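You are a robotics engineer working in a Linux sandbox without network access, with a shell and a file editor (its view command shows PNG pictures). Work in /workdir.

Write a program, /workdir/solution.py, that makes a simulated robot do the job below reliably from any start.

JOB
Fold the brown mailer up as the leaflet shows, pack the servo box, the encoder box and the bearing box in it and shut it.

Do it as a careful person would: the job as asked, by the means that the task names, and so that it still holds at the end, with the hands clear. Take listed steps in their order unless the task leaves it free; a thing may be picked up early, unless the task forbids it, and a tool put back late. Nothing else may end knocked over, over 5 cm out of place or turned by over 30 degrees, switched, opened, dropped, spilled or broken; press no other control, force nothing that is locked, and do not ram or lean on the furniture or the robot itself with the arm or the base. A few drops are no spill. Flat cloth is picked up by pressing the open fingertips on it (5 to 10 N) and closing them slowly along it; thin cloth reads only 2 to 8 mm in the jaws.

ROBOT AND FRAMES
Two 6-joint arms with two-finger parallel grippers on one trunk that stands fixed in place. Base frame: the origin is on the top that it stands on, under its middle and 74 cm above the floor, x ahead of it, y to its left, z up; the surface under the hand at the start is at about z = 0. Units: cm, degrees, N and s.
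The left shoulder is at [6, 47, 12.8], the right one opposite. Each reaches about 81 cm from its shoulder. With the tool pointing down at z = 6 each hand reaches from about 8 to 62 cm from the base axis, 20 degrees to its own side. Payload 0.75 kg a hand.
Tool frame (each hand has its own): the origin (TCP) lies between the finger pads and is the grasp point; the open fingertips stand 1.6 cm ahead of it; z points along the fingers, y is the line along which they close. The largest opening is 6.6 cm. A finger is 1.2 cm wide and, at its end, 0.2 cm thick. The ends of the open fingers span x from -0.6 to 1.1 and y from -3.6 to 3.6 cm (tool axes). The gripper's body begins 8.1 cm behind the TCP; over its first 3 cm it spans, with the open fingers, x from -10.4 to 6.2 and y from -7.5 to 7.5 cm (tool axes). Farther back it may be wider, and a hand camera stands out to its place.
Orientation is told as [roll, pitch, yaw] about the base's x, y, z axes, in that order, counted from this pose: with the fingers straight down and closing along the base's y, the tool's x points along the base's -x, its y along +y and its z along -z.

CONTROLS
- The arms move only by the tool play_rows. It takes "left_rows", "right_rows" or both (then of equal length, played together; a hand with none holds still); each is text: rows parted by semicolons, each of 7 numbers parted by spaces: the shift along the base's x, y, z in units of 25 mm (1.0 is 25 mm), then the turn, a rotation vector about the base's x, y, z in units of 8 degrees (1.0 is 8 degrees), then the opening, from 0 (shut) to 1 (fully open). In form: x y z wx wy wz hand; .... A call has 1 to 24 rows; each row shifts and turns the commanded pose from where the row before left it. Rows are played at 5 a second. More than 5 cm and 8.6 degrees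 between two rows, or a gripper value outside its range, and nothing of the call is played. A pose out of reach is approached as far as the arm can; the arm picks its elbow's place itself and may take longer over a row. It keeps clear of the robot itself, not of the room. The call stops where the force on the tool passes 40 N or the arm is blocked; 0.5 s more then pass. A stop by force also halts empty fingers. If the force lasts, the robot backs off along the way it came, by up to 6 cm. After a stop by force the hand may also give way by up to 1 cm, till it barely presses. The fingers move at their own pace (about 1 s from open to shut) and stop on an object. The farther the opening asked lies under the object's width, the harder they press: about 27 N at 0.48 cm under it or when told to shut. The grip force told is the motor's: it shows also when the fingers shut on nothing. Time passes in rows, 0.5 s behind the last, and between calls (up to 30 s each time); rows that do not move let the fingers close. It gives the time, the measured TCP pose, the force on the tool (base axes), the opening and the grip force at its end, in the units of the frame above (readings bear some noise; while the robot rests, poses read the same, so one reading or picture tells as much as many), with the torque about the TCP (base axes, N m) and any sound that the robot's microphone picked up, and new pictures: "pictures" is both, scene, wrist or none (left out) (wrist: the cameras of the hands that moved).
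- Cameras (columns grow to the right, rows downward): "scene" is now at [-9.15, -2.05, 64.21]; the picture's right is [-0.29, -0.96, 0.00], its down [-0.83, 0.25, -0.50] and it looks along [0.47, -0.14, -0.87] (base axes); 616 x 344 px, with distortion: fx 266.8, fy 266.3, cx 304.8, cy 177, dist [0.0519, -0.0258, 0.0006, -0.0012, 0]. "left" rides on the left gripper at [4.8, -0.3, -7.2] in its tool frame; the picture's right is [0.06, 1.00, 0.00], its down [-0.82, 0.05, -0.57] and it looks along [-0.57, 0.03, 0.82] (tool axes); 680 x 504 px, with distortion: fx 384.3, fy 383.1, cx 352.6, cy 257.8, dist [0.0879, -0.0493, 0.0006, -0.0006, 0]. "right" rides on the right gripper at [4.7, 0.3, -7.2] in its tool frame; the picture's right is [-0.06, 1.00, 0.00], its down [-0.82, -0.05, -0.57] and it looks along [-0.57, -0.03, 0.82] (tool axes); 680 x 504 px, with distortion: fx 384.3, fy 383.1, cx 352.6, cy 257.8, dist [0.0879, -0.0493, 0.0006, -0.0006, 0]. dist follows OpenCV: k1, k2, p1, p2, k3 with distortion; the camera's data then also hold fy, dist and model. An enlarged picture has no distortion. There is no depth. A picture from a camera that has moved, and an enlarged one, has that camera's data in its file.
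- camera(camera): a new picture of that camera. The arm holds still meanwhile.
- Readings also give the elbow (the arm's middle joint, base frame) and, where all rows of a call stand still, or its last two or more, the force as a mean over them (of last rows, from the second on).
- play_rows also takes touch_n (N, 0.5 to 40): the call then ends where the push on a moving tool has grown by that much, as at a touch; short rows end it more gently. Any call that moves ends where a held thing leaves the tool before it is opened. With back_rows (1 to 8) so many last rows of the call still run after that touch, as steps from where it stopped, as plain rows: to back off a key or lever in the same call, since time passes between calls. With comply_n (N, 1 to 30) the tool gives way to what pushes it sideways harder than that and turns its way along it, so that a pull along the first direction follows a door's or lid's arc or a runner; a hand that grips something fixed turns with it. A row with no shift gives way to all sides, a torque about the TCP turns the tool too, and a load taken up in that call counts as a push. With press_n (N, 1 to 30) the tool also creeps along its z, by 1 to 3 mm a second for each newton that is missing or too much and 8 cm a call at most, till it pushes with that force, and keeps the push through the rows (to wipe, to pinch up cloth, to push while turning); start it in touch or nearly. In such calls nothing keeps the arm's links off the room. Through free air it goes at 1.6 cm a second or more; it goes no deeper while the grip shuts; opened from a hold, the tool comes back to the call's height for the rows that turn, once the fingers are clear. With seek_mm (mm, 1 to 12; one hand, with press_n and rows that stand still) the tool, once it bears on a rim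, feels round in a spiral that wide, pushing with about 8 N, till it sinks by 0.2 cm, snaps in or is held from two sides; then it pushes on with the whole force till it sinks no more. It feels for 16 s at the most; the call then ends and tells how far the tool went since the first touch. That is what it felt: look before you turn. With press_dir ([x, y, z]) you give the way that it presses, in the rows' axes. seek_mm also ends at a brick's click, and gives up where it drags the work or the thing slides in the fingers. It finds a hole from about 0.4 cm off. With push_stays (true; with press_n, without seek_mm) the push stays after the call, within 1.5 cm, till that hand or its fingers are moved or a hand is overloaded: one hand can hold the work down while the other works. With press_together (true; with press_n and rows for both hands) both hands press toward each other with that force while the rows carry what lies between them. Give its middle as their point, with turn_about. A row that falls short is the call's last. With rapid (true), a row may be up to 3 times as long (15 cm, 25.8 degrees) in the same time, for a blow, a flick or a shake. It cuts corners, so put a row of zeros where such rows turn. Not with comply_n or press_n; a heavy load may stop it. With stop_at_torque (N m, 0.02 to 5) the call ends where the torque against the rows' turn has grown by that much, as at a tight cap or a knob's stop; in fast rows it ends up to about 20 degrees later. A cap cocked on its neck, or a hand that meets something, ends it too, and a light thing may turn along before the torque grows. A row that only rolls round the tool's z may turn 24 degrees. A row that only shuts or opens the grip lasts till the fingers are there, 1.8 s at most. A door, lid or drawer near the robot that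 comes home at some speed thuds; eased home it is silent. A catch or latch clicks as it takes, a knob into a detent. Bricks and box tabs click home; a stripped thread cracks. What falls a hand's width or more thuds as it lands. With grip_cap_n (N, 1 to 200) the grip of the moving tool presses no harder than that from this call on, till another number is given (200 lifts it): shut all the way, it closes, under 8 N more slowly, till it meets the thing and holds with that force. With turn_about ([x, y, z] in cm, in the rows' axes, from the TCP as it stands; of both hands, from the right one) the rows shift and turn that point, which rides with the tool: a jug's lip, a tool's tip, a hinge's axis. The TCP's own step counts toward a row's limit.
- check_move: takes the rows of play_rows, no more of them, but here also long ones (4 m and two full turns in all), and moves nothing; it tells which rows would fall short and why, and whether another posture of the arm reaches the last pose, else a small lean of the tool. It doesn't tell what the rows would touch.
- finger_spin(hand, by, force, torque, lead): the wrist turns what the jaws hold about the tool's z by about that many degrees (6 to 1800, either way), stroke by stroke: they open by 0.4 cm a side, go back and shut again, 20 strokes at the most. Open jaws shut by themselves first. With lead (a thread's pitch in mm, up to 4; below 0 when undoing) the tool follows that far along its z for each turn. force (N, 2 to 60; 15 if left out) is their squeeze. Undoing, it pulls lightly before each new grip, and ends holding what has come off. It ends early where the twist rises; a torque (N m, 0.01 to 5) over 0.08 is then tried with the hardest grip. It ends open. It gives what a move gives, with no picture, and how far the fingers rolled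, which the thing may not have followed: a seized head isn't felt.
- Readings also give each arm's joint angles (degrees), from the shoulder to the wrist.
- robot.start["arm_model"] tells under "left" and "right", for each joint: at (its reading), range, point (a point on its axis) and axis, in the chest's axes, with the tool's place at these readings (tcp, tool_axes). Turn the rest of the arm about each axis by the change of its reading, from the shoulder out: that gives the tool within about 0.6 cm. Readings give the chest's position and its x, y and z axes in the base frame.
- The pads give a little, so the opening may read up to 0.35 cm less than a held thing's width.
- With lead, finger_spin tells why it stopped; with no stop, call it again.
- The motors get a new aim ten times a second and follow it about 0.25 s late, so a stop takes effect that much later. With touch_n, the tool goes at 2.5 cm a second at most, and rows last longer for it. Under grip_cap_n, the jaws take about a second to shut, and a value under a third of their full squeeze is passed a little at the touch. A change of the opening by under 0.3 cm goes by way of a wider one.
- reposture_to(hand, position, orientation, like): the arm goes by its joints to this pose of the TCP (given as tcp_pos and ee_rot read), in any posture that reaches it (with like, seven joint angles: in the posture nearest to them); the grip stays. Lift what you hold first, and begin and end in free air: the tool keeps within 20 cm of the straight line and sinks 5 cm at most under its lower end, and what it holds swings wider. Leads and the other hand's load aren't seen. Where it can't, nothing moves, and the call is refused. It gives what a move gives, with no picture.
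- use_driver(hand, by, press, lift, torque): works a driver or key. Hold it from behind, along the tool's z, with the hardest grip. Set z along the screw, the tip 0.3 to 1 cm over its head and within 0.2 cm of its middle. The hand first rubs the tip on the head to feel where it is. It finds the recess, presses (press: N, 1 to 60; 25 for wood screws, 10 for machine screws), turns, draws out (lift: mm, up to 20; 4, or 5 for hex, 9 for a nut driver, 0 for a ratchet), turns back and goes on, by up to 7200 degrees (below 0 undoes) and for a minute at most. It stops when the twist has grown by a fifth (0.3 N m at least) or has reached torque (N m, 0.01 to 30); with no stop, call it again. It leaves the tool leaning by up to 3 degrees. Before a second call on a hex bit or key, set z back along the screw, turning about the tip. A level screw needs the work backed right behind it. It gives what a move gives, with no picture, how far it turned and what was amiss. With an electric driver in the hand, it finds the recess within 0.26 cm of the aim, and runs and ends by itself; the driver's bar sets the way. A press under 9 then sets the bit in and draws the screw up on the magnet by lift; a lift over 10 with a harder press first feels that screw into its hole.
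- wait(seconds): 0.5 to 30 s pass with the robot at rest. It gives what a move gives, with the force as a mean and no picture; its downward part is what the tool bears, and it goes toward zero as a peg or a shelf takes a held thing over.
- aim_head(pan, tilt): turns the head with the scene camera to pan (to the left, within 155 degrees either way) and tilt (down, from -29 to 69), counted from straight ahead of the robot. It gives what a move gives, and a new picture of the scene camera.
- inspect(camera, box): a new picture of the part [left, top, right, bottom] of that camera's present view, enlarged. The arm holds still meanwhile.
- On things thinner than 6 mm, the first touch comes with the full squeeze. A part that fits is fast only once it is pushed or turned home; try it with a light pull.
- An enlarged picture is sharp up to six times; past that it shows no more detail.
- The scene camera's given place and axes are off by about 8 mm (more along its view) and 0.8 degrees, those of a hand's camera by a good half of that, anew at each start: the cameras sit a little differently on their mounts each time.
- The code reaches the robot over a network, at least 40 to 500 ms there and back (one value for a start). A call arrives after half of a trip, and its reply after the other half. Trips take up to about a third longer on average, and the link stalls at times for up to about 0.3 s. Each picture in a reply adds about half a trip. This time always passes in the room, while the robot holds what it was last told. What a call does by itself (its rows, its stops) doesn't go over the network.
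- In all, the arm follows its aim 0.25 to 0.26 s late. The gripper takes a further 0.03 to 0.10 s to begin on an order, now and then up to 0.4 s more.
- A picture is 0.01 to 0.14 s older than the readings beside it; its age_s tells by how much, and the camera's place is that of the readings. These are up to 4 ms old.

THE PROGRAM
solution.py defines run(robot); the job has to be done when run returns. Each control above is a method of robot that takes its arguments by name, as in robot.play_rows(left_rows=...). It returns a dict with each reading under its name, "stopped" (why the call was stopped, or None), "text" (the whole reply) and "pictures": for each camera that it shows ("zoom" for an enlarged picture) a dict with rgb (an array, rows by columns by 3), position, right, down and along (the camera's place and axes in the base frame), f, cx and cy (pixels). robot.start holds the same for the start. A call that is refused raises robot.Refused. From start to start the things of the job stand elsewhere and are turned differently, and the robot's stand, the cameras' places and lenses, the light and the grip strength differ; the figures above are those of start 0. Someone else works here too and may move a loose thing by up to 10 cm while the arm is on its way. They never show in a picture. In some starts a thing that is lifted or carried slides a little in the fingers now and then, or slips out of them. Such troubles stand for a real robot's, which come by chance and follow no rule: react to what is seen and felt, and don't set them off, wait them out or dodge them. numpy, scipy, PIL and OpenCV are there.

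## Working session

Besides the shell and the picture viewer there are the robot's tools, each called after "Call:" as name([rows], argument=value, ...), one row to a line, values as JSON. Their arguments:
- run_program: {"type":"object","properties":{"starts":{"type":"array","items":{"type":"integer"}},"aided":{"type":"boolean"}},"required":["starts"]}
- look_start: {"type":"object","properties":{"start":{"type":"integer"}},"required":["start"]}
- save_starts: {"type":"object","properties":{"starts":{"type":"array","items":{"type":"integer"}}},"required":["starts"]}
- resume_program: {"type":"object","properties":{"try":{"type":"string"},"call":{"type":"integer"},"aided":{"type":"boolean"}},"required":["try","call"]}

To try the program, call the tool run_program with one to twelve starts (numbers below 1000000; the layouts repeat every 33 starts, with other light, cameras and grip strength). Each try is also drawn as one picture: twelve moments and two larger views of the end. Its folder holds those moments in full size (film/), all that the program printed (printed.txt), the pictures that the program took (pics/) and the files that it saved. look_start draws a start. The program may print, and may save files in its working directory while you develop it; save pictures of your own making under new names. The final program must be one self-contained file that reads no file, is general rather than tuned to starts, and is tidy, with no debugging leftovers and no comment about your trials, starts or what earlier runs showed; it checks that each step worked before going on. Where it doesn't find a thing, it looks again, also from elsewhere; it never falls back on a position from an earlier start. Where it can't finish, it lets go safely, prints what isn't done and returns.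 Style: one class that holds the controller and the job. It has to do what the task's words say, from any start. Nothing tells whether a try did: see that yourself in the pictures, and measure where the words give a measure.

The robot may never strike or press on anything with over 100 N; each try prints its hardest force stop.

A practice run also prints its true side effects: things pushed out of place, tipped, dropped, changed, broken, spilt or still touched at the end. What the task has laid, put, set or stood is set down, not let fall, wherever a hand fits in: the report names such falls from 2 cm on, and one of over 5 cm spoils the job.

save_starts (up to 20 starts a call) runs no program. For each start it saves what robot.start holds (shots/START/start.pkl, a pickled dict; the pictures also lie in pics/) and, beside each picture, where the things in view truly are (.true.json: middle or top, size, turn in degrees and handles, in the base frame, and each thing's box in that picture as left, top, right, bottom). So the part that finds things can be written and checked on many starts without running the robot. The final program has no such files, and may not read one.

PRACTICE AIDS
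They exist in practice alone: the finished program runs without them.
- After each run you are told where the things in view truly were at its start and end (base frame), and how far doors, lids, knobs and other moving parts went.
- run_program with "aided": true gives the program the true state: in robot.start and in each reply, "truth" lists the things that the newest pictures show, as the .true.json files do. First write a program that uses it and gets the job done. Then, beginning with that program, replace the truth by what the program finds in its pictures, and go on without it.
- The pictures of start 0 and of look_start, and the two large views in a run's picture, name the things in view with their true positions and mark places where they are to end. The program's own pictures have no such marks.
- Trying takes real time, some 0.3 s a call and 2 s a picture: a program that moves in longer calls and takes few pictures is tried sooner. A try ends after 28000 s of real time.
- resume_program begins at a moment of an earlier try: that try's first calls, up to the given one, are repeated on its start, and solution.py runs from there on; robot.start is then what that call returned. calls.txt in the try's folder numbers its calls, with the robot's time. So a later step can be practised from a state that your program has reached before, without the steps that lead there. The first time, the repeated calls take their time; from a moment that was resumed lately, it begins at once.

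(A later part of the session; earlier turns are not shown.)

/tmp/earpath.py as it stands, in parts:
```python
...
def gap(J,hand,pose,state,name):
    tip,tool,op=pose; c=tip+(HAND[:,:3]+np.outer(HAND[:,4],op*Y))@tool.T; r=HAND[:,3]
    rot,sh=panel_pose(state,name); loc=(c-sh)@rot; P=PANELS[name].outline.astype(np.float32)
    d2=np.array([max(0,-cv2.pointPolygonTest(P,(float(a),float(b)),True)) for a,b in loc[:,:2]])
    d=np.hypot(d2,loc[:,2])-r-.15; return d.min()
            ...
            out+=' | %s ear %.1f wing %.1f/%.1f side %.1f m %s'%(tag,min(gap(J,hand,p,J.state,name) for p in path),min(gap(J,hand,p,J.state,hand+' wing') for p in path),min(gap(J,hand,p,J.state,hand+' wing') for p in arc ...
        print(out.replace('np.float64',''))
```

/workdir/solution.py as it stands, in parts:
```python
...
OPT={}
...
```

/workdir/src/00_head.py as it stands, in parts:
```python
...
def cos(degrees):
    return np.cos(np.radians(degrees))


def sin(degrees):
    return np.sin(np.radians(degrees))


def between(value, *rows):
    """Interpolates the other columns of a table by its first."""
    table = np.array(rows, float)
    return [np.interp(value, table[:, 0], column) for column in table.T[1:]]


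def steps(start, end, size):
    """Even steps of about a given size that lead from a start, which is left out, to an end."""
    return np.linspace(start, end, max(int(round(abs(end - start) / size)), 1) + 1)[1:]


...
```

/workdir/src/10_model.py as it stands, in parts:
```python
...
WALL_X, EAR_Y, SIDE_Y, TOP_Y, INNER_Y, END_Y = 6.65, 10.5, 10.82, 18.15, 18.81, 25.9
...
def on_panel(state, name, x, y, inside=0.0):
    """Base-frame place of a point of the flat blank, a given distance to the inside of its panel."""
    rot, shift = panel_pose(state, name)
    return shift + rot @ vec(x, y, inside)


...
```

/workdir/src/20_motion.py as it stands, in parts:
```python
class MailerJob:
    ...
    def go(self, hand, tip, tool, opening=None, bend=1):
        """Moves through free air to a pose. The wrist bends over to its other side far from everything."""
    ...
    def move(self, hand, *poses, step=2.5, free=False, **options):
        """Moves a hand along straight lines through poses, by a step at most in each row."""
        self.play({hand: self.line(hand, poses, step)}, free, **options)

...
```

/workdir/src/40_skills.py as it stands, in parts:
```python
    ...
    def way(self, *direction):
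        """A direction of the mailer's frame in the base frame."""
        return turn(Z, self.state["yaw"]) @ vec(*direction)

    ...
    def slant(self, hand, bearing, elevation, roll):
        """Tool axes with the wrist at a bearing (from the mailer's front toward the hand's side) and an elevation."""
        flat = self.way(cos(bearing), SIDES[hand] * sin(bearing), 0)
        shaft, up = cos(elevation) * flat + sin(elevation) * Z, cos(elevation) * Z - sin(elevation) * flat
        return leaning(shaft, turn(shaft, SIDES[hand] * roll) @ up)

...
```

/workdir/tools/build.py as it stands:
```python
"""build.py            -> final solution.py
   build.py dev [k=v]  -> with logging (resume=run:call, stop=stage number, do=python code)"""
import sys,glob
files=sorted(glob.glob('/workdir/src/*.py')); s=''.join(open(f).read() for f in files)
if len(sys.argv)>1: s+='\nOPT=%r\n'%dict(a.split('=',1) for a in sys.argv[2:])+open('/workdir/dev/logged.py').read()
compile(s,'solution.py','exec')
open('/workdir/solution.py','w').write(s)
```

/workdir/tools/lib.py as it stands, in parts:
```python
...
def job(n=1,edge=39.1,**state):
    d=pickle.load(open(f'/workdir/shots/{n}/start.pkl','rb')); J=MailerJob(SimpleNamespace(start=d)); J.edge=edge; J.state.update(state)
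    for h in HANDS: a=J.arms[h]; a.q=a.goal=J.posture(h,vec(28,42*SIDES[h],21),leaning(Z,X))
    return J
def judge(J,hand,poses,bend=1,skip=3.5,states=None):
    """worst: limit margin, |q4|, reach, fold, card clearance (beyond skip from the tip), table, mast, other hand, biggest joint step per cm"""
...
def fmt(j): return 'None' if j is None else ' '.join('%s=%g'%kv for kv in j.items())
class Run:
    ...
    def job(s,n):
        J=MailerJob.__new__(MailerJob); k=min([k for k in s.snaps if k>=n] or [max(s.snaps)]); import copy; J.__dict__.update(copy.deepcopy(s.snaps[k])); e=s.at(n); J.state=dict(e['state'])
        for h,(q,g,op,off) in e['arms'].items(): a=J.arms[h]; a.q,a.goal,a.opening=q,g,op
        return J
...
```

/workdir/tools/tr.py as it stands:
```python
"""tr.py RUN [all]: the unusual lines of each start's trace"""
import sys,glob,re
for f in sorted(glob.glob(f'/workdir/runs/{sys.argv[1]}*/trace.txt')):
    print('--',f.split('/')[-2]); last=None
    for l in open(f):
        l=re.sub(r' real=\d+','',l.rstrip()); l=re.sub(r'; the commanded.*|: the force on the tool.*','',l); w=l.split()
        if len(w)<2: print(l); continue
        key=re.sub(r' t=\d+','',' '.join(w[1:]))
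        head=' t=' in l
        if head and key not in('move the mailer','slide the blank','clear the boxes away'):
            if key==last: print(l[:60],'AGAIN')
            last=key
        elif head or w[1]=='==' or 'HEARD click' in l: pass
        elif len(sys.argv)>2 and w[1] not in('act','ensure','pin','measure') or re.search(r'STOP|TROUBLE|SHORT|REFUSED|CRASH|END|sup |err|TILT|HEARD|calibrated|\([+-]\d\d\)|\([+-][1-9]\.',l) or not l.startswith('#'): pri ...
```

```bash
cd /workdir
cat > /tmp/earpath2.py <<'E'
exec(open('/tmp/earpath.py').read().split("for hand in ('right'")[0])
hand='left'; side=1; wall='back'; ahead=-1; name='left back ear'
for edge,x in ((39,31),(33.6,29.4)):
  for B,el,roll in (((92,92,90,82,62),40,90),((115,112,104,82,62),40,90),((130,125,104,82,62),40,90),((130,125,104,82,62),35,60),((130,125,104,82,62),45,90),((125,120,108,85,62),40,60),((125,120,108,85,62),40,120)):
        leans,ear0=86,-30
        J=job(1,edge,x=x,y=-0.6*(35.3-x),yaw=-3,back=84,front=90); J.state.update({wall:leans,name:ear0})
        def pose_at(angle,low=1.8):
            state = {**J.state, name: angle, wall: np.interp(angle, (0, 40, 100, 150), (leans, 90, 90, 84))}
            height = np.interp(angle, (20, 70), (low, 3))
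            tool = J.slant(hand, np.interp(angle, (-60, -20, 20, 90, 150), B), el, roll)
            return on_panel(state, name, ahead * (WALL_X + height), side * (EAR_Y + 5), -0.7), tool, 0
        A=np.arange(ear0-24,150,5); arc=[pose_at(a) for a in A]; j=judge(J,hand,arc)
        print(edge,B,el,roll,'ear',round(gap(J,hand,arc[0],J.state,name),1),'wing',[round(min(gap(J,hand,p,{**J.state,'back':b},'left wing') for p in arc),1) for b in (82,90,97)],fmt(j))
E
python3 /tmp/earpath2.py | sed 's/np.float64//g'
```

```text
39 (92, 92, 90, 82, 62) 40 90 ear -0.3 wing [(0.2), (1.2), (0.2)] lim=34.3 q4=31.3 reach=41.5 fold=143.7 card=-0.6 table=2.3 mast=22.6 hand=43.1 step=1.9
39 (115, 112, 104, 82, 62) 40 90 ear 0.6 wing [(1.6), (1.2), (0.1)] None
39 (130, 125, 104, 82, 62) 40 90 ear 1.2 wing [(1.5), (1.2), (0.1)] lim=-121.1 q4=22.8 reach=41.5 fold=149.2 card=0.2 table=2.3 mast=17.3 hand=43.1 step=11.4
39 (130, 125, 104, 82, 62) 35 60 ear 1.4 wing [(2.1), (0.3), (-1.4)] lim=-115.3 q4=32.9 reach=41.1 fold=151.8 card=-0.8 table=1.3 mast=17.3 hand=43 step=9.2
39 (130, 125, 104, 82, 62) 45 90 ear 1.2 wing [(0.4), (0.3), (-0.7)] lim=-127.5 q4=13.2 reach=42 fold=146.2 card=-0.1 table=3.1 mast=17.1 hand=42.1 step=16.8
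39 (125, 120, 108, 85, 62) 40 60 ear 1.2 wing [(1.0), (-0.3), (-1.7)] lim=-121 q4=22.9 reach=41.4 fold=149.3 card=-0.6 table=2.4 mast=17.7 hand=42 step=7.5
39 (125, 120, 108, 85, 62) 40 120 ear 0.9 wing [(2.0), (0.6), (-0.9)] lim=-121 q4=23 reach=41.4 fold=149.3 card=0 table=2.4 mast=18.2 hand=43 step=7.5
33.6 (92, 92, 90, 82, 62) 40 90 ear -0.3 wing [(0.2), (1.2), (0.2)] lim=33.7 q4=29.4 reach=41 fold=144.3 card=-0.6 table=2.3 mast=20.7 hand=42.2 step=2.1
33.6 (115, 112, 104, 82, 62) 40 90 ear 0.6 wing [(1.6), (1.2), (0.1)] lim=-119.7 q4=22.6 reach=41 fold=148.8 card=-0.1 table=2.3 mast=17.8 hand=42.2 step=5.6
33.6 (130, 125, 104, 82, 62) 40 90 ear 1.2 wing [(1.5), (1.2), (0.1)] lim=-119.7 q4=22.5 reach=41 fold=148.7 card=0.2 table=2.3 mast=15.5 hand=42.2 step=11.4
33.6 (130, 125, 104, 82, 62) 35 60 ear 1.4 wing [(2.1), (0.3), (-1.4)] lim=-113.6 q4=32.6 reach=40.6 fold=151.3 card=-0.8 table=1.3 mast=15.5 hand=41.9 step=9.2
33.6 (130, 125, 104, 82, 62) 45 90 ear 1.2 wing [(0.4), (0.3), (-0.7)] lim=-126.5 q4=13 reach=41.6 fold=145.7 card=-0.1 table=3.1 mast=15.4 hand=41.2 step=17
33.6 (125, 120, 108, 85, 62) 40 60 ear 1.2 wing [(1.0), (-0.3), (-1.7)] lim=-119.6 q4=22.6 reach=41 fold=148.9 card=-0.6 table=2.4 mast=15.9 hand=40.8 step=7.5
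33.6 (125, 120, 108, 85, 62) 40 120 ear 0.9 wing [(2.0), (0.6), (-0.9)] lim=-119.5 q4=22.7 reach=40.9 fold=148.9 card=0 table=2.4 mast=16.4 hand=42 step=7.5
```

```bash
cd /workdir && cat > /tmp/ear2.py <<'E'
self=d; hand='left'; wall='back'; name='left back ear'; side=1; ahead=-1
O={k:eval(v) for k,v in OPT.items() if k not in('do','resume')}
self.state['x']+=O.get('dx',0); self.state['y']+=O.get('dy',0)
leans,ear0=self.state[wall],min(self.state[name],0)
def pose_at(angle):
    state={**self.state,name:angle,wall:np.interp(angle,(0,40,100,150),(leans,90,90,84))}
    height,radius,el,roll=between(angle,*O['t'])
    tool=self.slant(hand,np.interp(angle,(-60,-20,20,90,150),O.get('B',(92,92,90,82,62))),el,roll)
    return on_panel(state,name,ahead*(WALL_X+height),side*(EAR_Y+radius),-0.7),tool,0
T0=dict(self.true)
def rep(a):
    T=self.true; return '%d:%.0f/%.0f'%(a,T[name],T['back'])+('(dx%.1f)'%(T['x']-T0['x']) if abs(T['x']-T0['x'])>.15 else '')
out=[]
if O.get('old'):
    start=ear0-24; tip,tool,_=pose_at(start); o=self.way(-ahead*sin(ear0),side*cos(ear0),0)
    self.go(hand,tip+4*o+8*Z,tool,0); self.move(hand,tip+4*o+Z,tip+3*o,free=True)
else:
    start=ear0; tip,tool,_=pose_at(start)
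    self.go(hand,tip+self.way(4*ahead,2*side,8),tool,0); self.move(hand,tip+self.way(4*ahead,0,1),tip+self.way(3.5*ahead,0,0),free=True)
self.move(hand,tip,step=1); out.append(rep(start))
try:
    for a in steps(start,60,9):
        self.move(hand,pose_at(a),step=1); out.append(rep(a))
        if abs(self.true['x']-T0['x'])>.7: break
finally: print(' '.join(out),'wing %.0f'%self.true['left wing'])
E
python3 tools/build.py dev resume=070_start68:251 do=/tmp/ear2.py "t=[(0,3,5,40,90),(70,3,5,40,90)]" old=1
```

```text
(no output)
```

Call:
resume_program(try="070_start68", call=251, aided=true)

```text
start 68: the program ran to its end; ended at 544 s after 16 calls; force stops 0; side effects: spares is still touched; spares right back ear is still touched; picture: runs/071_start68/film.png
truly, at the start (base frame, cm): brown mailer middle [22.1, -9.5, 0.2], turned 90.0 degrees; servo box middle [24.7, -49.2, 0.9], turned -103.0 degrees; brown mailer inside top [21.7, -9.5, 0.3], turned 90.0 degrees; encoder box middle [10.1, 16.5, 0.8], turned -176.0 degrees; bearing box middle [30.8, 25.7, 0.8], turned 0.0 degrees; brown mailer right front ear middle [32.4, 4.0, 0.2], turned to -0.0 degrees (shut 90.0, open 0.0); brown mailer right outer wall middle [22.2, 5.0, 0.2], turned to -0.0 degrees (shut 90.0, open 0.0); brown mailer right wall top middle [22.2, 9.0, 0.2], turned to 0.0 degrees (shut 90.0, open 0.0); brown mailer right inner wall middle [22.3, 12.9, 0.2], turned to 0.0 degrees (shut 90.0, open 0.0); brown mailer front wall middle [32.4, -9.5, 0.2], turned to 0.0 degrees (shut 90.0, open 0.0); brown mailer right back ear middle [12.0, 4.1, 0.2], turned to 0.0 degrees (shut 90.0, open 0.0); brown mailer left front ear middle [32.2, -23.0, 0.2], turned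 to -0.0 degrees (shut 90.0, open 0.0); brown mailer left wall top middle [22.0, -28.0, 0.2], turned to 0.0 degrees (shut 90.0, open 0.0); brown mailer left inner wall middle [22.0, -31.9, 0.2], turned to 0.0 degrees (shut 90.0, open 0.0); brown mailer left outer wall middle [22.0, -24.0, 0.2], turned to 0.0 degrees (shut 90.0, open 0.0); brown mailer back wall middle [11.8, -9.4, 0.2], turned to -0.0 degrees (shut 90.0, open 0.0)
truly, at the end (base frame, cm): brown mailer middle [31.5, -2.0, 0.2], turned 87.0 degrees; servo box middle [24.7, -49.2, 0.9], turned -103.0 degrees; brown mailer inside top [31.2, -1.9, 0.3], turned 87.0 degrees; encoder box middle [28.0, 42.7, 0.8], turned 180.0 degrees; bearing box middle [28.1, 52.1, 0.8], turned 0.0 degrees; brown mailer right back ear middle [28.2, 10.4, 3.6], turned to 55.9 degrees (shut 90.0, open 0.0); brown mailer right outer wall middle [32.4, 12.5, 0.2], turned to 0.0 degrees (shut 90.0, open 0.0); brown mailer right wall top middle [32.6, 16.5, 0.2], turned to 1.0 degrees (shut 90.0, open 0.0); brown mailer front wall middle [38.3, -2.3, 3.8], turned to 89.0 degrees (shut 90.0, open 0.0); brown mailer back wall middle [25.1, -1.6, 3.8], turned to 92.4 degrees (shut 90.0, open 0.0); brown mailer right inner wall middle [32.8, 20.4, 0.3], turned to 0.7 degrees (shut 90.0, open 0.0); brown mailer left outer wall middle [30.7, -16.4, 0.2], turned to 0.1 degrees (shut 90.0, open 0.0); brown mailer right lid wing middle [26.2, 10.8, 14.0], turned to 0.0 degrees (shut 90.0, open 0.0); brown mailer right front ear middle [40.5, 10.6, 3.6], turned to -30.8 degrees (shut 90.0, open 0.0); brown mailer left front ear middle [39.1, -15.5, 3.6], turned to -30.8 degrees (shut 90.0, open 0.0); brown mailer left back ear middle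 [22.6, -14.4, 3.7], turned to -36.0 degrees (shut 90.0, open 0.0)
truly, parts that move: brown mailer right front ear turns from 90 (shut) to 0 (open) degrees: -0 at the start, -57 to 1.8 on the way, -30.8 at the end; brown mailer right outer wall turns from 90 (shut) to 0 (open) degrees: -0 at the start, -1 to 2.8 on the way, 0 at the end; brown mailer right wall top turns from 90 (shut) to 0 (open) degrees: 0 at the start, 0 to 1.3 on the way, 1 at the end; brown mailer right inner wall turns from 90 (shut) to 0 (open) degrees: 0 at the start, 0 to 0.8 on the way, 0.7 at the end; brown mailer front wall turns from 90 (shut) to 0 (open) degrees: 0 at the start, -1.5 to 155.9 on the way, 89 at the end; brown mailer right back ear turns from 90 (shut) to 0 (open) degrees: 0 at the start, -65.1 to 55.9 on the way, 55.9 at the end; brown mailer left front ear turns from 90 (shut) to 0 (open) degrees: -0 at the start, -57 to 1.3 on the way, -30.8 at the end; brown mailer left wall top turns from 90 (shut) to 0 (open) degrees: 0 at the start, -0.1 to 1.4 on the way, 0.8 at the end
-52:-28/86 -44:-24/86 -35:-19/86 -26:-15/88 -18:-9/90 -9:-4/92 0:2/92 7:8/92 16:15/93 25:22/93 33:28/94 42:37/93 51:46/93 60:56/92 wing 0
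```

```bash
cd /workdir && python3 tools/build.py dev resume=070_start68:251 do=/tmp/ear2.py "t=[(0,1.6,5,40,90),(70,3,5,40,90)]" old=1
```

```text
(no output)
```

Call:
resume_program(try="070_start68", call=251, aided=true)

```text
start 68: the program ran to its end; ended at 545 s after 16 calls; force stops 0; side effects: spares is still touched; spares right back ear is still touched; picture: runs/072_start68/film.png
truly, at the start (base frame, cm): brown mailer middle [22.1, -9.5, 0.2], turned 90.0 degrees; servo box middle [24.7, -49.2, 0.9], turned -103.0 degrees; brown mailer inside top [21.7, -9.5, 0.3], turned 90.0 degrees; encoder box middle [10.1, 16.5, 0.8], turned -176.0 degrees; bearing box middle [30.8, 25.7, 0.8], turned 0.0 degrees; brown mailer right front ear middle [32.4, 4.0, 0.2], turned to -0.0 degrees (shut 90.0, open 0.0); brown mailer right outer wall middle [22.2, 5.0, 0.2], turned to -0.0 degrees (shut 90.0, open 0.0); brown mailer right wall top middle [22.2, 9.0, 0.2], turned to 0.0 degrees (shut 90.0, open 0.0); brown mailer right inner wall middle [22.3, 12.9, 0.2], turned to 0.0 degrees (shut 90.0, open 0.0); brown mailer front wall middle [32.4, -9.5, 0.2], turned to 0.0 degrees (shut 90.0, open 0.0); brown mailer right back ear middle [12.0, 4.1, 0.2], turned to 0.0 degrees (shut 90.0, open 0.0); brown mailer left front ear middle [32.2, -23.0, 0.2], turned to -0.0 degrees (shut 90.0, open 0.0); brown mailer left wall top middle [22.0, -28.0, 0.2], turned to 0.0 degrees (shut 90.0, open 0.0); brown mailer left inner wall middle [22.0, -31.9, 0.2], turned to 0.0 degrees (shut 90.0, open 0.0); brown mailer left outer wall middle [22.0, -24.0, 0.2], turned to 0.0 degrees (shut 90.0, open 0.0); brown mailer back wall middle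 [11.8, -9.4, 0.2], turned to -0.0 degrees (shut 90.0, open 0.0)
truly, at the end (base frame, cm): brown mailer middle [31.5, -2.0, 0.2], turned 87.0 degrees; servo box middle [24.7, -49.2, 0.9], turned -103.0 degrees; brown mailer inside top [31.1, -1.9, 0.3], turned 87.0 degrees; encoder box middle [28.0, 42.7, 0.8], turned 180.0 degrees; bearing box middle [28.1, 52.1, 0.8], turned 0.0 degrees; brown mailer right back ear middle [28.1, 10.4, 3.6], turned to 56.5 degrees (shut 90.0, open 0.0); brown mailer right outer wall middle [32.3, 12.5, 0.2], turned to 0.0 degrees (shut 90.0, open 0.0); brown mailer right wall top middle [32.6, 16.5, 0.2], turned to 1.0 degrees (shut 90.0, open 0.0); brown mailer front wall middle [38.3, -2.3, 3.8], turned to 89.0 degrees (shut 90.0, open 0.0); brown mailer back wall middle [25.0, -1.6, 3.8], turned to 90.9 degrees (shut 90.0, open 0.0); brown mailer right inner wall middle [32.8, 20.4, 0.3], turned to 0.7 degrees (shut 90.0, open 0.0); brown mailer left outer wall middle [30.8, -16.4, 0.2], turned to 0.1 degrees (shut 90.0, open 0.0); brown mailer right front ear middle [40.5, 10.6, 3.6], turned to -30.8 degrees (shut 90.0, open 0.0); brown mailer right lid wing middle [25.9, 10.8, 14.0], turned to 0.0 degrees (shut 90.0, open 0.0); brown mailer left front ear middle [39.1, -15.5, 3.6], turned to -30.8 degrees (shut 90.0, open 0.0); brown mailer left back ear middle [22.5, -14.4, 3.7], turned to -36.0 degrees (shut 90.0, open 0.0)
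truly, parts that move: brown mailer right front ear turns from 90 (shut) to 0 (open) degrees: -0 at the start, -30.8 to -0 on the way, -30.8 at the end; brown mailer right outer wall turns from 90 (shut) to 0 (open) degrees: -0 at the start, -0 to -0 on the way, 0 at the end; brown mailer right wall top turns from 90 (shut) to 0 (open) degrees: 0 at the start, 0 to 1 on the way, 1 at the end; brown mailer right inner wall turns from 90 (shut) to 0 (open) degrees: 0 at the start, 0 to 0.7 on the way, 0.7 at the end; brown mailer front wall turns from 90 (shut) to 0 (open) degrees: 0 at the start, 0 to 89 on the way, 89 at the end; brown mailer right back ear turns from 90 (shut) to 0 (open) degrees: 0 at the start, -28.4 to 56.5 on the way, 56.5 at the end; brown mailer left front ear turns from 90 (shut) to 0 (open) degrees: -0 at the start, -30.8 to -0 on the way, -30.8 at the end; brown mailer left wall top turns from 90 (shut) to 0 (open) degrees: 0 at the start, 0 to 0.9 on the way, 0.8 at the end
-52:-22/87 -44:-18/87 -35:-15/87 -26:-10/89 -18:-6/89 -9:-1/91 0:4/91 7:10/91 16:17/91 25:23/91 33:30/91 42:38/91 51:46/91 60:56/91 wing 0
```

```bash
cd /workdir && python3 tools/build.py dev resume=070_start68:251 do=/tmp/ear2.py "t=[(0,3,5,40,90),(70,3,5,40,90)]"
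```

```text
(no output)
```

Call:
resume_program(try="070_start68", call=251, aided=true)

```text
start 68: the program ran to its end; ended at 542 s after 13 calls; force stops 0; side effects: spares is still touched; spares right back ear is still touched; picture: runs/073_start68/film.png
truly, at the start (base frame, cm): brown mailer middle [22.1, -9.5, 0.2], turned 90.0 degrees; servo box middle [24.7, -49.2, 0.9], turned -103.0 degrees; brown mailer inside top [21.7, -9.5, 0.3], turned 90.0 degrees; encoder box middle [10.1, 16.5, 0.8], turned -176.0 degrees; bearing box middle [30.8, 25.7, 0.8], turned 0.0 degrees; brown mailer right front ear middle [32.4, 4.0, 0.2], turned to -0.0 degrees (shut 90.0, open 0.0); brown mailer right outer wall middle [22.2, 5.0, 0.2], turned to -0.0 degrees (shut 90.0, open 0.0); brown mailer right wall top middle [22.2, 9.0, 0.2], turned to 0.0 degrees (shut 90.0, open 0.0); brown mailer right inner wall middle [22.3, 12.9, 0.2], turned to 0.0 degrees (shut 90.0, open 0.0); brown mailer front wall middle [32.4, -9.5, 0.2], turned to 0.0 degrees (shut 90.0, open 0.0); brown mailer right back ear middle [12.0, 4.1, 0.2], turned to 0.0 degrees (shut 90.0, open 0.0); brown mailer left front ear middle [32.2, -23.0, 0.2], turned to -0.0 degrees (shut 90.0, open 0.0); brown mailer left wall top middle [22.0, -28.0, 0.2], turned to 0.0 degrees (shut 90.0, open 0.0); brown mailer left inner wall middle [22.0, -31.9, 0.2], turned to 0.0 degrees (shut 90.0, open 0.0); brown mailer left outer wall middle [22.0, -24.0, 0.2], turned to 0.0 degrees (shut 90.0, open 0.0); brown mailer back wall middle [11.8, -9.4, 0.2], turned to -0.0 degrees (shut 90.0, open 0.0)
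truly, at the end (base frame, cm): brown mailer middle [31.5, -2.0, 0.2], turned 87.0 degrees; servo box middle [24.7, -49.2, 0.9], turned -103.0 degrees; brown mailer inside top [31.1, -2.0, 0.3], turned 87.0 degrees; encoder box middle [28.0, 42.7, 0.8], turned 180.0 degrees; bearing box middle [28.1, 52.1, 0.8], turned 0.0 degrees; brown mailer right back ear middle [28.2, 10.4, 3.6], turned to 55.4 degrees (shut 90.0, open 0.0); brown mailer right outer wall middle [32.3, 12.5, 0.2], turned to 0.0 degrees (shut 90.0, open 0.0); brown mailer right wall top middle [32.6, 16.5, 0.2], turned to 1.0 degrees (shut 90.0, open 0.0); brown mailer front wall middle [38.2, -2.3, 3.8], turned to 89.0 degrees (shut 90.0, open 0.0); brown mailer back wall middle [25.0, -1.6, 3.8], turned to 91.6 degrees (shut 90.0, open 0.0); brown mailer right inner wall middle [32.8, 20.4, 0.3], turned to 0.7 degrees (shut 90.0, open 0.0); brown mailer left outer wall middle [30.7, -16.5, 0.2], turned to 0.1 degrees (shut 90.0, open 0.0); brown mailer right lid wing middle [26.1, 10.8, 14.0], turned to 0.0 degrees (shut 90.0, open 0.0); brown mailer right front ear middle [40.5, 10.6, 3.6], turned to -30.8 degrees (shut 90.0, open 0.0); brown mailer left front ear middle [39.1, -15.5, 3.6], turned to -30.8 degrees (shut 90.0, open 0.0); brown mailer left back ear middle [22.5, -14.4, 3.7], turned to -36.0 degrees (shut 90.0, open 0.0)
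truly, parts that move: brown mailer right front ear turns from 90 (shut) to 0 (open) degrees: -0 at the start, -30.8 to -0 on the way, -30.8 at the end; brown mailer right outer wall turns from 90 (shut) to 0 (open) degrees: -0 at the start, -0 to -0 on the way, 0 at the end; brown mailer right wall top turns from 90 (shut) to 0 (open) degrees: 0 at the start, 0 to 1 on the way, 1 at the end; brown mailer right inner wall turns from 90 (shut) to 0 (open) degrees: 0 at the start, 0 to 0.7 on the way, 0.7 at the end; brown mailer front wall turns from 90 (shut) to 0 (open) degrees: 0 at the start, 0 to 89 on the way, 89 at the end; brown mailer right back ear turns from 90 (shut) to 0 (open) degrees: 0 at the start, -28.4 to 55.4 on the way, 55.4 at the end; brown mailer left front ear turns from 90 (shut) to 0 (open) degrees: -0 at the start, -30.8 to -0 on the way, -30.8 at the end; brown mailer left wall top turns from 90 (shut) to 0 (open) degrees: 0 at the start, 0 to 0.9 on the way, 0.8 at the end
-28:-18/88 -19:-12/89 -11:-6/89 -2:1/90 6:8/91 15:15/91 24:23/91 33:29/92 42:38/92 51:47/92 60:55/92 wing 0
```

```bash
cd /workdir && python3 tools/build.py dev resume=070_start68:251 do=/tmp/ear2.py "t=[(-25,3,5,40,90),(0,1.8,5,40,90),(25,1.8,5,40,90),(70,3,5,40,90)]" old=1; python3 tools/tr.py 065_start36 all | grep -n "measure_e" | head -3; python3 tools/cl.py 065_start36 290 297
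```

```text
21:#291    measure_e x=31.3(+0.4) y=-2.5(-0.3) yaw=-3 back=86 front=91 LbackE=-28 LfrontE=-36
24:#304    measure_e x=33.5(+0.3) y=-3.8(-0.3) yaw=-14 back=93 front=91 LbackE=6(+2) LfrontE=10(+47)
28:#325    measure_e x=30.9(+0.3) y=-2.3(-0.3) yaw=-3 back=93 front=91 LbackE=6(+2) LfrontE=-36
290 look/peer camera  
291 look/look_at inspect  
292 go/fold_ear  l[-12.7 16.5 10.4] miss[-0.0 0.2 -0.4] F[3 1 6] op0.0  
293 fold_ear/fold  l[-12.6 15.5 2.7] miss[-0.3 0.1 -0.1] F[-7 8 5] op0.0  
294 fold_ear/fold  l[-10.9 12.8 2.8] miss[-0.1 0.0 -0.1] F[-7 11 3] op0.0 LbackE=-27  
295 overfold/fold_ear  l[-5.0 13.2 3.2] miss[-0.1 4.5 -0.1] F[11 -0 -2] op0.0 x=32.8 y=-3.1 yaw=-12 back=100 Louter=-3 LbackE=25 Lwing=-11 STOP 
296 back_out/let_go  l[-7.1 20.2 8.9] miss[-0.5 -0.1 -0.1] F[12 -4 -4] op0.0 x=33.2 y=-3.6 yaw=-14 back=94 Louter=-0 LbackE=4 Lwing=-4  
297 back_out/let_go 1 r[0.3 -3.9 0.5] miss[-0.2 0.2 -0.1] F[-7 -12 8] op0.0  
```

Call:
resume_program(try="070_start68", call=251, aided=true)

```text
start 68: the program ran to its end; ended at 544 s after 16 calls; force stops 0; side effects: spares is still touched; spares right back ear is still touched; picture: runs/074_start68/film.png
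truly, at the start (base frame, cm): brown mailer middle [22.1, -9.5, 0.2], turned 90.0 degrees; servo box middle [24.7, -49.2, 0.9], turned -103.0 degrees; brown mailer inside top [21.7, -9.5, 0.3], turned 90.0 degrees; encoder box middle [10.1, 16.5, 0.8], turned -176.0 degrees; bearing box middle [30.8, 25.7, 0.8], turned 0.0 degrees; brown mailer right front ear middle [32.4, 4.0, 0.2], turned to -0.0 degrees (shut 90.0, open 0.0); brown mailer right outer wall middle [22.2, 5.0, 0.2], turned to -0.0 degrees (shut 90.0, open 0.0); brown mailer right wall top middle [22.2, 9.0, 0.2], turned to 0.0 degrees (shut 90.0, open 0.0); brown mailer right inner wall middle [22.3, 12.9, 0.2], turned to 0.0 degrees (shut 90.0, open 0.0); brown mailer front wall middle [32.4, -9.5, 0.2], turned to 0.0 degrees (shut 90.0, open 0.0); brown mailer right back ear middle [12.0, 4.1, 0.2], turned to 0.0 degrees (shut 90.0, open 0.0); brown mailer left front ear middle [32.2, -23.0, 0.2], turned to -0.0 degrees (shut 90.0, open 0.0); brown mailer left wall top middle [22.0, -28.0, 0.2], turned to 0.0 degrees (shut 90.0, open 0.0); brown mailer left inner wall middle [22.0, -31.9, 0.2], turned to 0.0 degrees (shut 90.0, open 0.0); brown mailer left outer wall middle [22.0, -24.0, 0.2], turned to 0.0 degrees (shut 90.0, open 0.0); brown mailer back wall middle [11.8, -9.4, 0.2], turned to -0.0 degrees (shut 90.0, open 0.0)
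truly, at the end (base frame, cm): brown mailer middle [31.5, -2.0, 0.2], turned 87.0 degrees; servo box middle [24.7, -49.2, 0.9], turned -103.0 degrees; brown mailer inside top [31.1, -1.9, 0.3], turned 87.0 degrees; encoder box middle [28.0, 42.7, 0.8], turned 180.0 degrees; bearing box middle [28.1, 52.1, 0.8], turned 0.0 degrees; brown mailer right back ear middle [28.0, 10.4, 3.7], turned to 57.1 degrees (shut 90.0, open 0.0); brown mailer right outer wall middle [32.3, 12.5, 0.2], turned to 0.0 degrees (shut 90.0, open 0.0); brown mailer right wall top middle [32.6, 16.5, 0.2], turned to 1.0 degrees (shut 90.0, open 0.0); brown mailer front wall middle [38.2, -2.3, 3.8], turned to 89.0 degrees (shut 90.0, open 0.0); brown mailer right inner wall middle [32.8, 20.4, 0.3], turned to 0.7 degrees (shut 90.0, open 0.0); brown mailer back wall middle [24.8, -1.6, 3.8], turned to 88.7 degrees (shut 90.0, open 0.0); brown mailer left outer wall middle [30.7, -16.4, 0.2], turned to 0.1 degrees (shut 90.0, open 0.0); brown mailer right front ear middle [40.5, 10.6, 3.6], turned to -30.8 degrees (shut 90.0, open 0.0); brown mailer right lid wing middle [25.3, 10.8, 14.0], turned to 0.0 degrees (shut 90.0, open 0.0); brown mailer left front ear middle [39.1, -15.5, 3.6], turned to -30.8 degrees (shut 90.0, open 0.0); brown mailer left back ear middle [22.3, -14.4, 3.6], turned to -36.0 degrees (shut 90.0, open 0.0)
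truly, parts that move: brown mailer right front ear turns from 90 (shut) to 0 (open) degrees: -0 at the start, -30.8 to -0 on the way, -30.8 at the end; brown mailer right outer wall turns from 90 (shut) to 0 (open) degrees: -0 at the start, -0 to -0 on the way, 0 at the end; brown mailer right wall top turns from 90 (shut) to 0 (open) degrees: 0 at the start, 0 to 1 on the way, 1 at the end; brown mailer right inner wall turns from 90 (shut) to 0 (open) degrees: 0 at the start, 0 to 0.7 on the way, 0.7 at the end; brown mailer front wall turns from 90 (shut) to 0 (open) degrees: 0 at the start, 0 to 89 on the way, 89 at the end; brown mailer right back ear turns from 90 (shut) to 0 (open) degrees: 0 at the start, -28.4 to 57.1 on the way, 57.1 at the end; brown mailer left front ear turns from 90 (shut) to 0 (open) degrees: -0 at the start, -30.8 to -0 on the way, -30.8 at the end; brown mailer left wall top turns from 90 (shut) to 0 (open) degrees: 0 at the start, 0 to 0.9 on the way, 0.8 at the end
-52:-28/86 -44:-24/86 -35:-20/86 -26:-12/87 -18:-6/87 -9:-0/88 0:6/89 7:10/89 16:17/89 25:24/89 33:31/89 42:39/89 51:47/89 60:57/89 wing 0
```

```bash
cd /workdir && sed -n 258,345p src/30_sight.py
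```

```text
            state, support = self.search(views + [self.look("scene")], [{}, *others], spreads)
        if support < 0.5:
            raise RuntimeError("the mailer is not seen as it should be")
        self.state = state

    def has_moved(self, within, angles=None):
        """Looks whether the mailer has left the place where it was last seen."""
        place = [self.state[key] for key in ("x", "y", "yaw")]
        self.locate(angles)
        return not self.stands_at(*place, within)

    def stands_at(self, x, y, yaw, within):
        """Whether the mailer is near a place. Its distance from the table's edge counts most."""
        miss = vec(self.state["x"] - x, (self.state["y"] - y) / 2, (self.state["yaw"] - yaw) / 4)
        return np.abs(miss).max() < within

    def search(self, views, guesses, spreads):
        """Looks for the mailer all round the place where it was."""
        moves = [dict(x=self.state["x"] + x, y=self.state["y"] + y, yaw=self.state["yaw"] + yaw)
                 for x in (0, -6, 6) for y in (0, -6, 6) for yaw in (0, -20, 20)]
        state, _ = self.best_state(views[-1:], [{**guess, **move} for guess in guesses for move in moves], spreads)
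        place = {key: state[key] for key in ("x", "y", "yaw")}
        return self.best_state(views, [state] + [{**guess, **place} for guess in guesses], spreads)

    def find_blank(self):
        """Turns the head to the table and finds the flat blank on it."""
        for errors in (*self.mounts.values(), *(arm.offsets for arm in self.arms.values())):
            errors[:] = 0
        self.overview = self.view("scene", self.call("aim_head", pan=0, tilt=69)["pictures"]["scene"])
        for _ in range(3):
            self.state, _ = self.spot_blank(self.overview)
            place = [(self.state, key, self.state[key], 5) for key in ("x", "y", "yaw")]
            support = self.fit([self.overview], self.state, place + self.camera_unknowns("scene"), (8, 4, 4))[1]
            for hand in HANDS:
                self.stand_by(hand)
            if support > 0.6:
                return
            self.overview = self.look("scene")
        raise RuntimeError("the flat mailer is not found")

    def calibration_poses(self, hand, count):
        """Easy poses with the wrist at very different angles, from which a hand's camera sees much of the blank."""
        random, rim, poses, joints = np.random.default_rng(1), self.rim(), [], []
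        for _ in range(2000):
            target = self.at(random.uniform(-8, 10), SIDES[hand] * random.uniform(-6, 16), 0)
            bearing, tilt = random.uniform(0, 360), random.uniform(5, 50)
            direction = vec(sin(tilt) * cos(bearing), sin(tilt) * sin(bearing), cos(tilt))
            tip, tool = self.viewpoint(hand, target, direction, random.uniform(22, 30), random.uniform(0, 360))
            if tip[2] > 10 and self.ease(hand, tip, tool, FULL_OPENING) > 1.5:
                q = self.posture(hand, tip, tool)
                view = SimpleNamespace(**{**vars(self.cameras[hand]), "joints": {hand: (q, FULL_OPENING)}})
                if self.room(hand, FULL_OPENING)(q) > 5 and self.in_sight(view, rim).sum() > 330:
                    poses.append((tip, tool))
                    joints.append(q * vec(2, 2, 1.5, 1, 1.5, 0.6))
            if len(poses) == 6 * count:
                break
        if len(poses) < count:
            raise RuntimeError(f"the {hand} hand gets no good view of the blank")
        chosen = [int(np.argmax([tip[2] for tip, _ in poses]))]
        while len(chosen) < count:
            chosen.append(cdist(joints, np.array(joints)[chosen]).min(1).argmax())
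        return [poses[i] for i in chosen[:1] + sorted(chosen[1:], key=lambda i: joints[i][3])]

    def calibrate(self):
        """Finds the errors of both arms' joints and of all cameras' mounts from pictures of the flat blank."""
        views = [self.look_at(self.rim())]
        for hand in HANDS:
            own = []
            for pose in self.calibration_poses(hand, 9):
                self.go(hand, *pose, FULL_OPENING)
                own.append(self.look(hand))
                self.fit_hand(own)
            self.stand_by(hand)
            views += own
        views.append(self.look_at(self.rim()))
        unknowns = [(self.state, key, self.state[key], 5) for key in ("x", "y", "yaw")]
        unknowns += [unknown for camera in self.mounts for unknown in self.camera_unknowns(camera)]
        self.fit(views, self.state, unknowns, (12, 8, 5, 4, 4))
        supports = [getattr(self.match(view, self.state, 4), "support", 0) for view in views]
        self.edge = self.spot_edge(views[-1]) or self.spot_edge(self.look("scene")) or self.edge
        if np.percentile(supports, 15) < 0.7:
            raise RuntimeError("the cameras do not agree on where the blank lies")
        if self.edge == FAR_EDGE:
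            raise RuntimeError("the table's edge is not seen")
```

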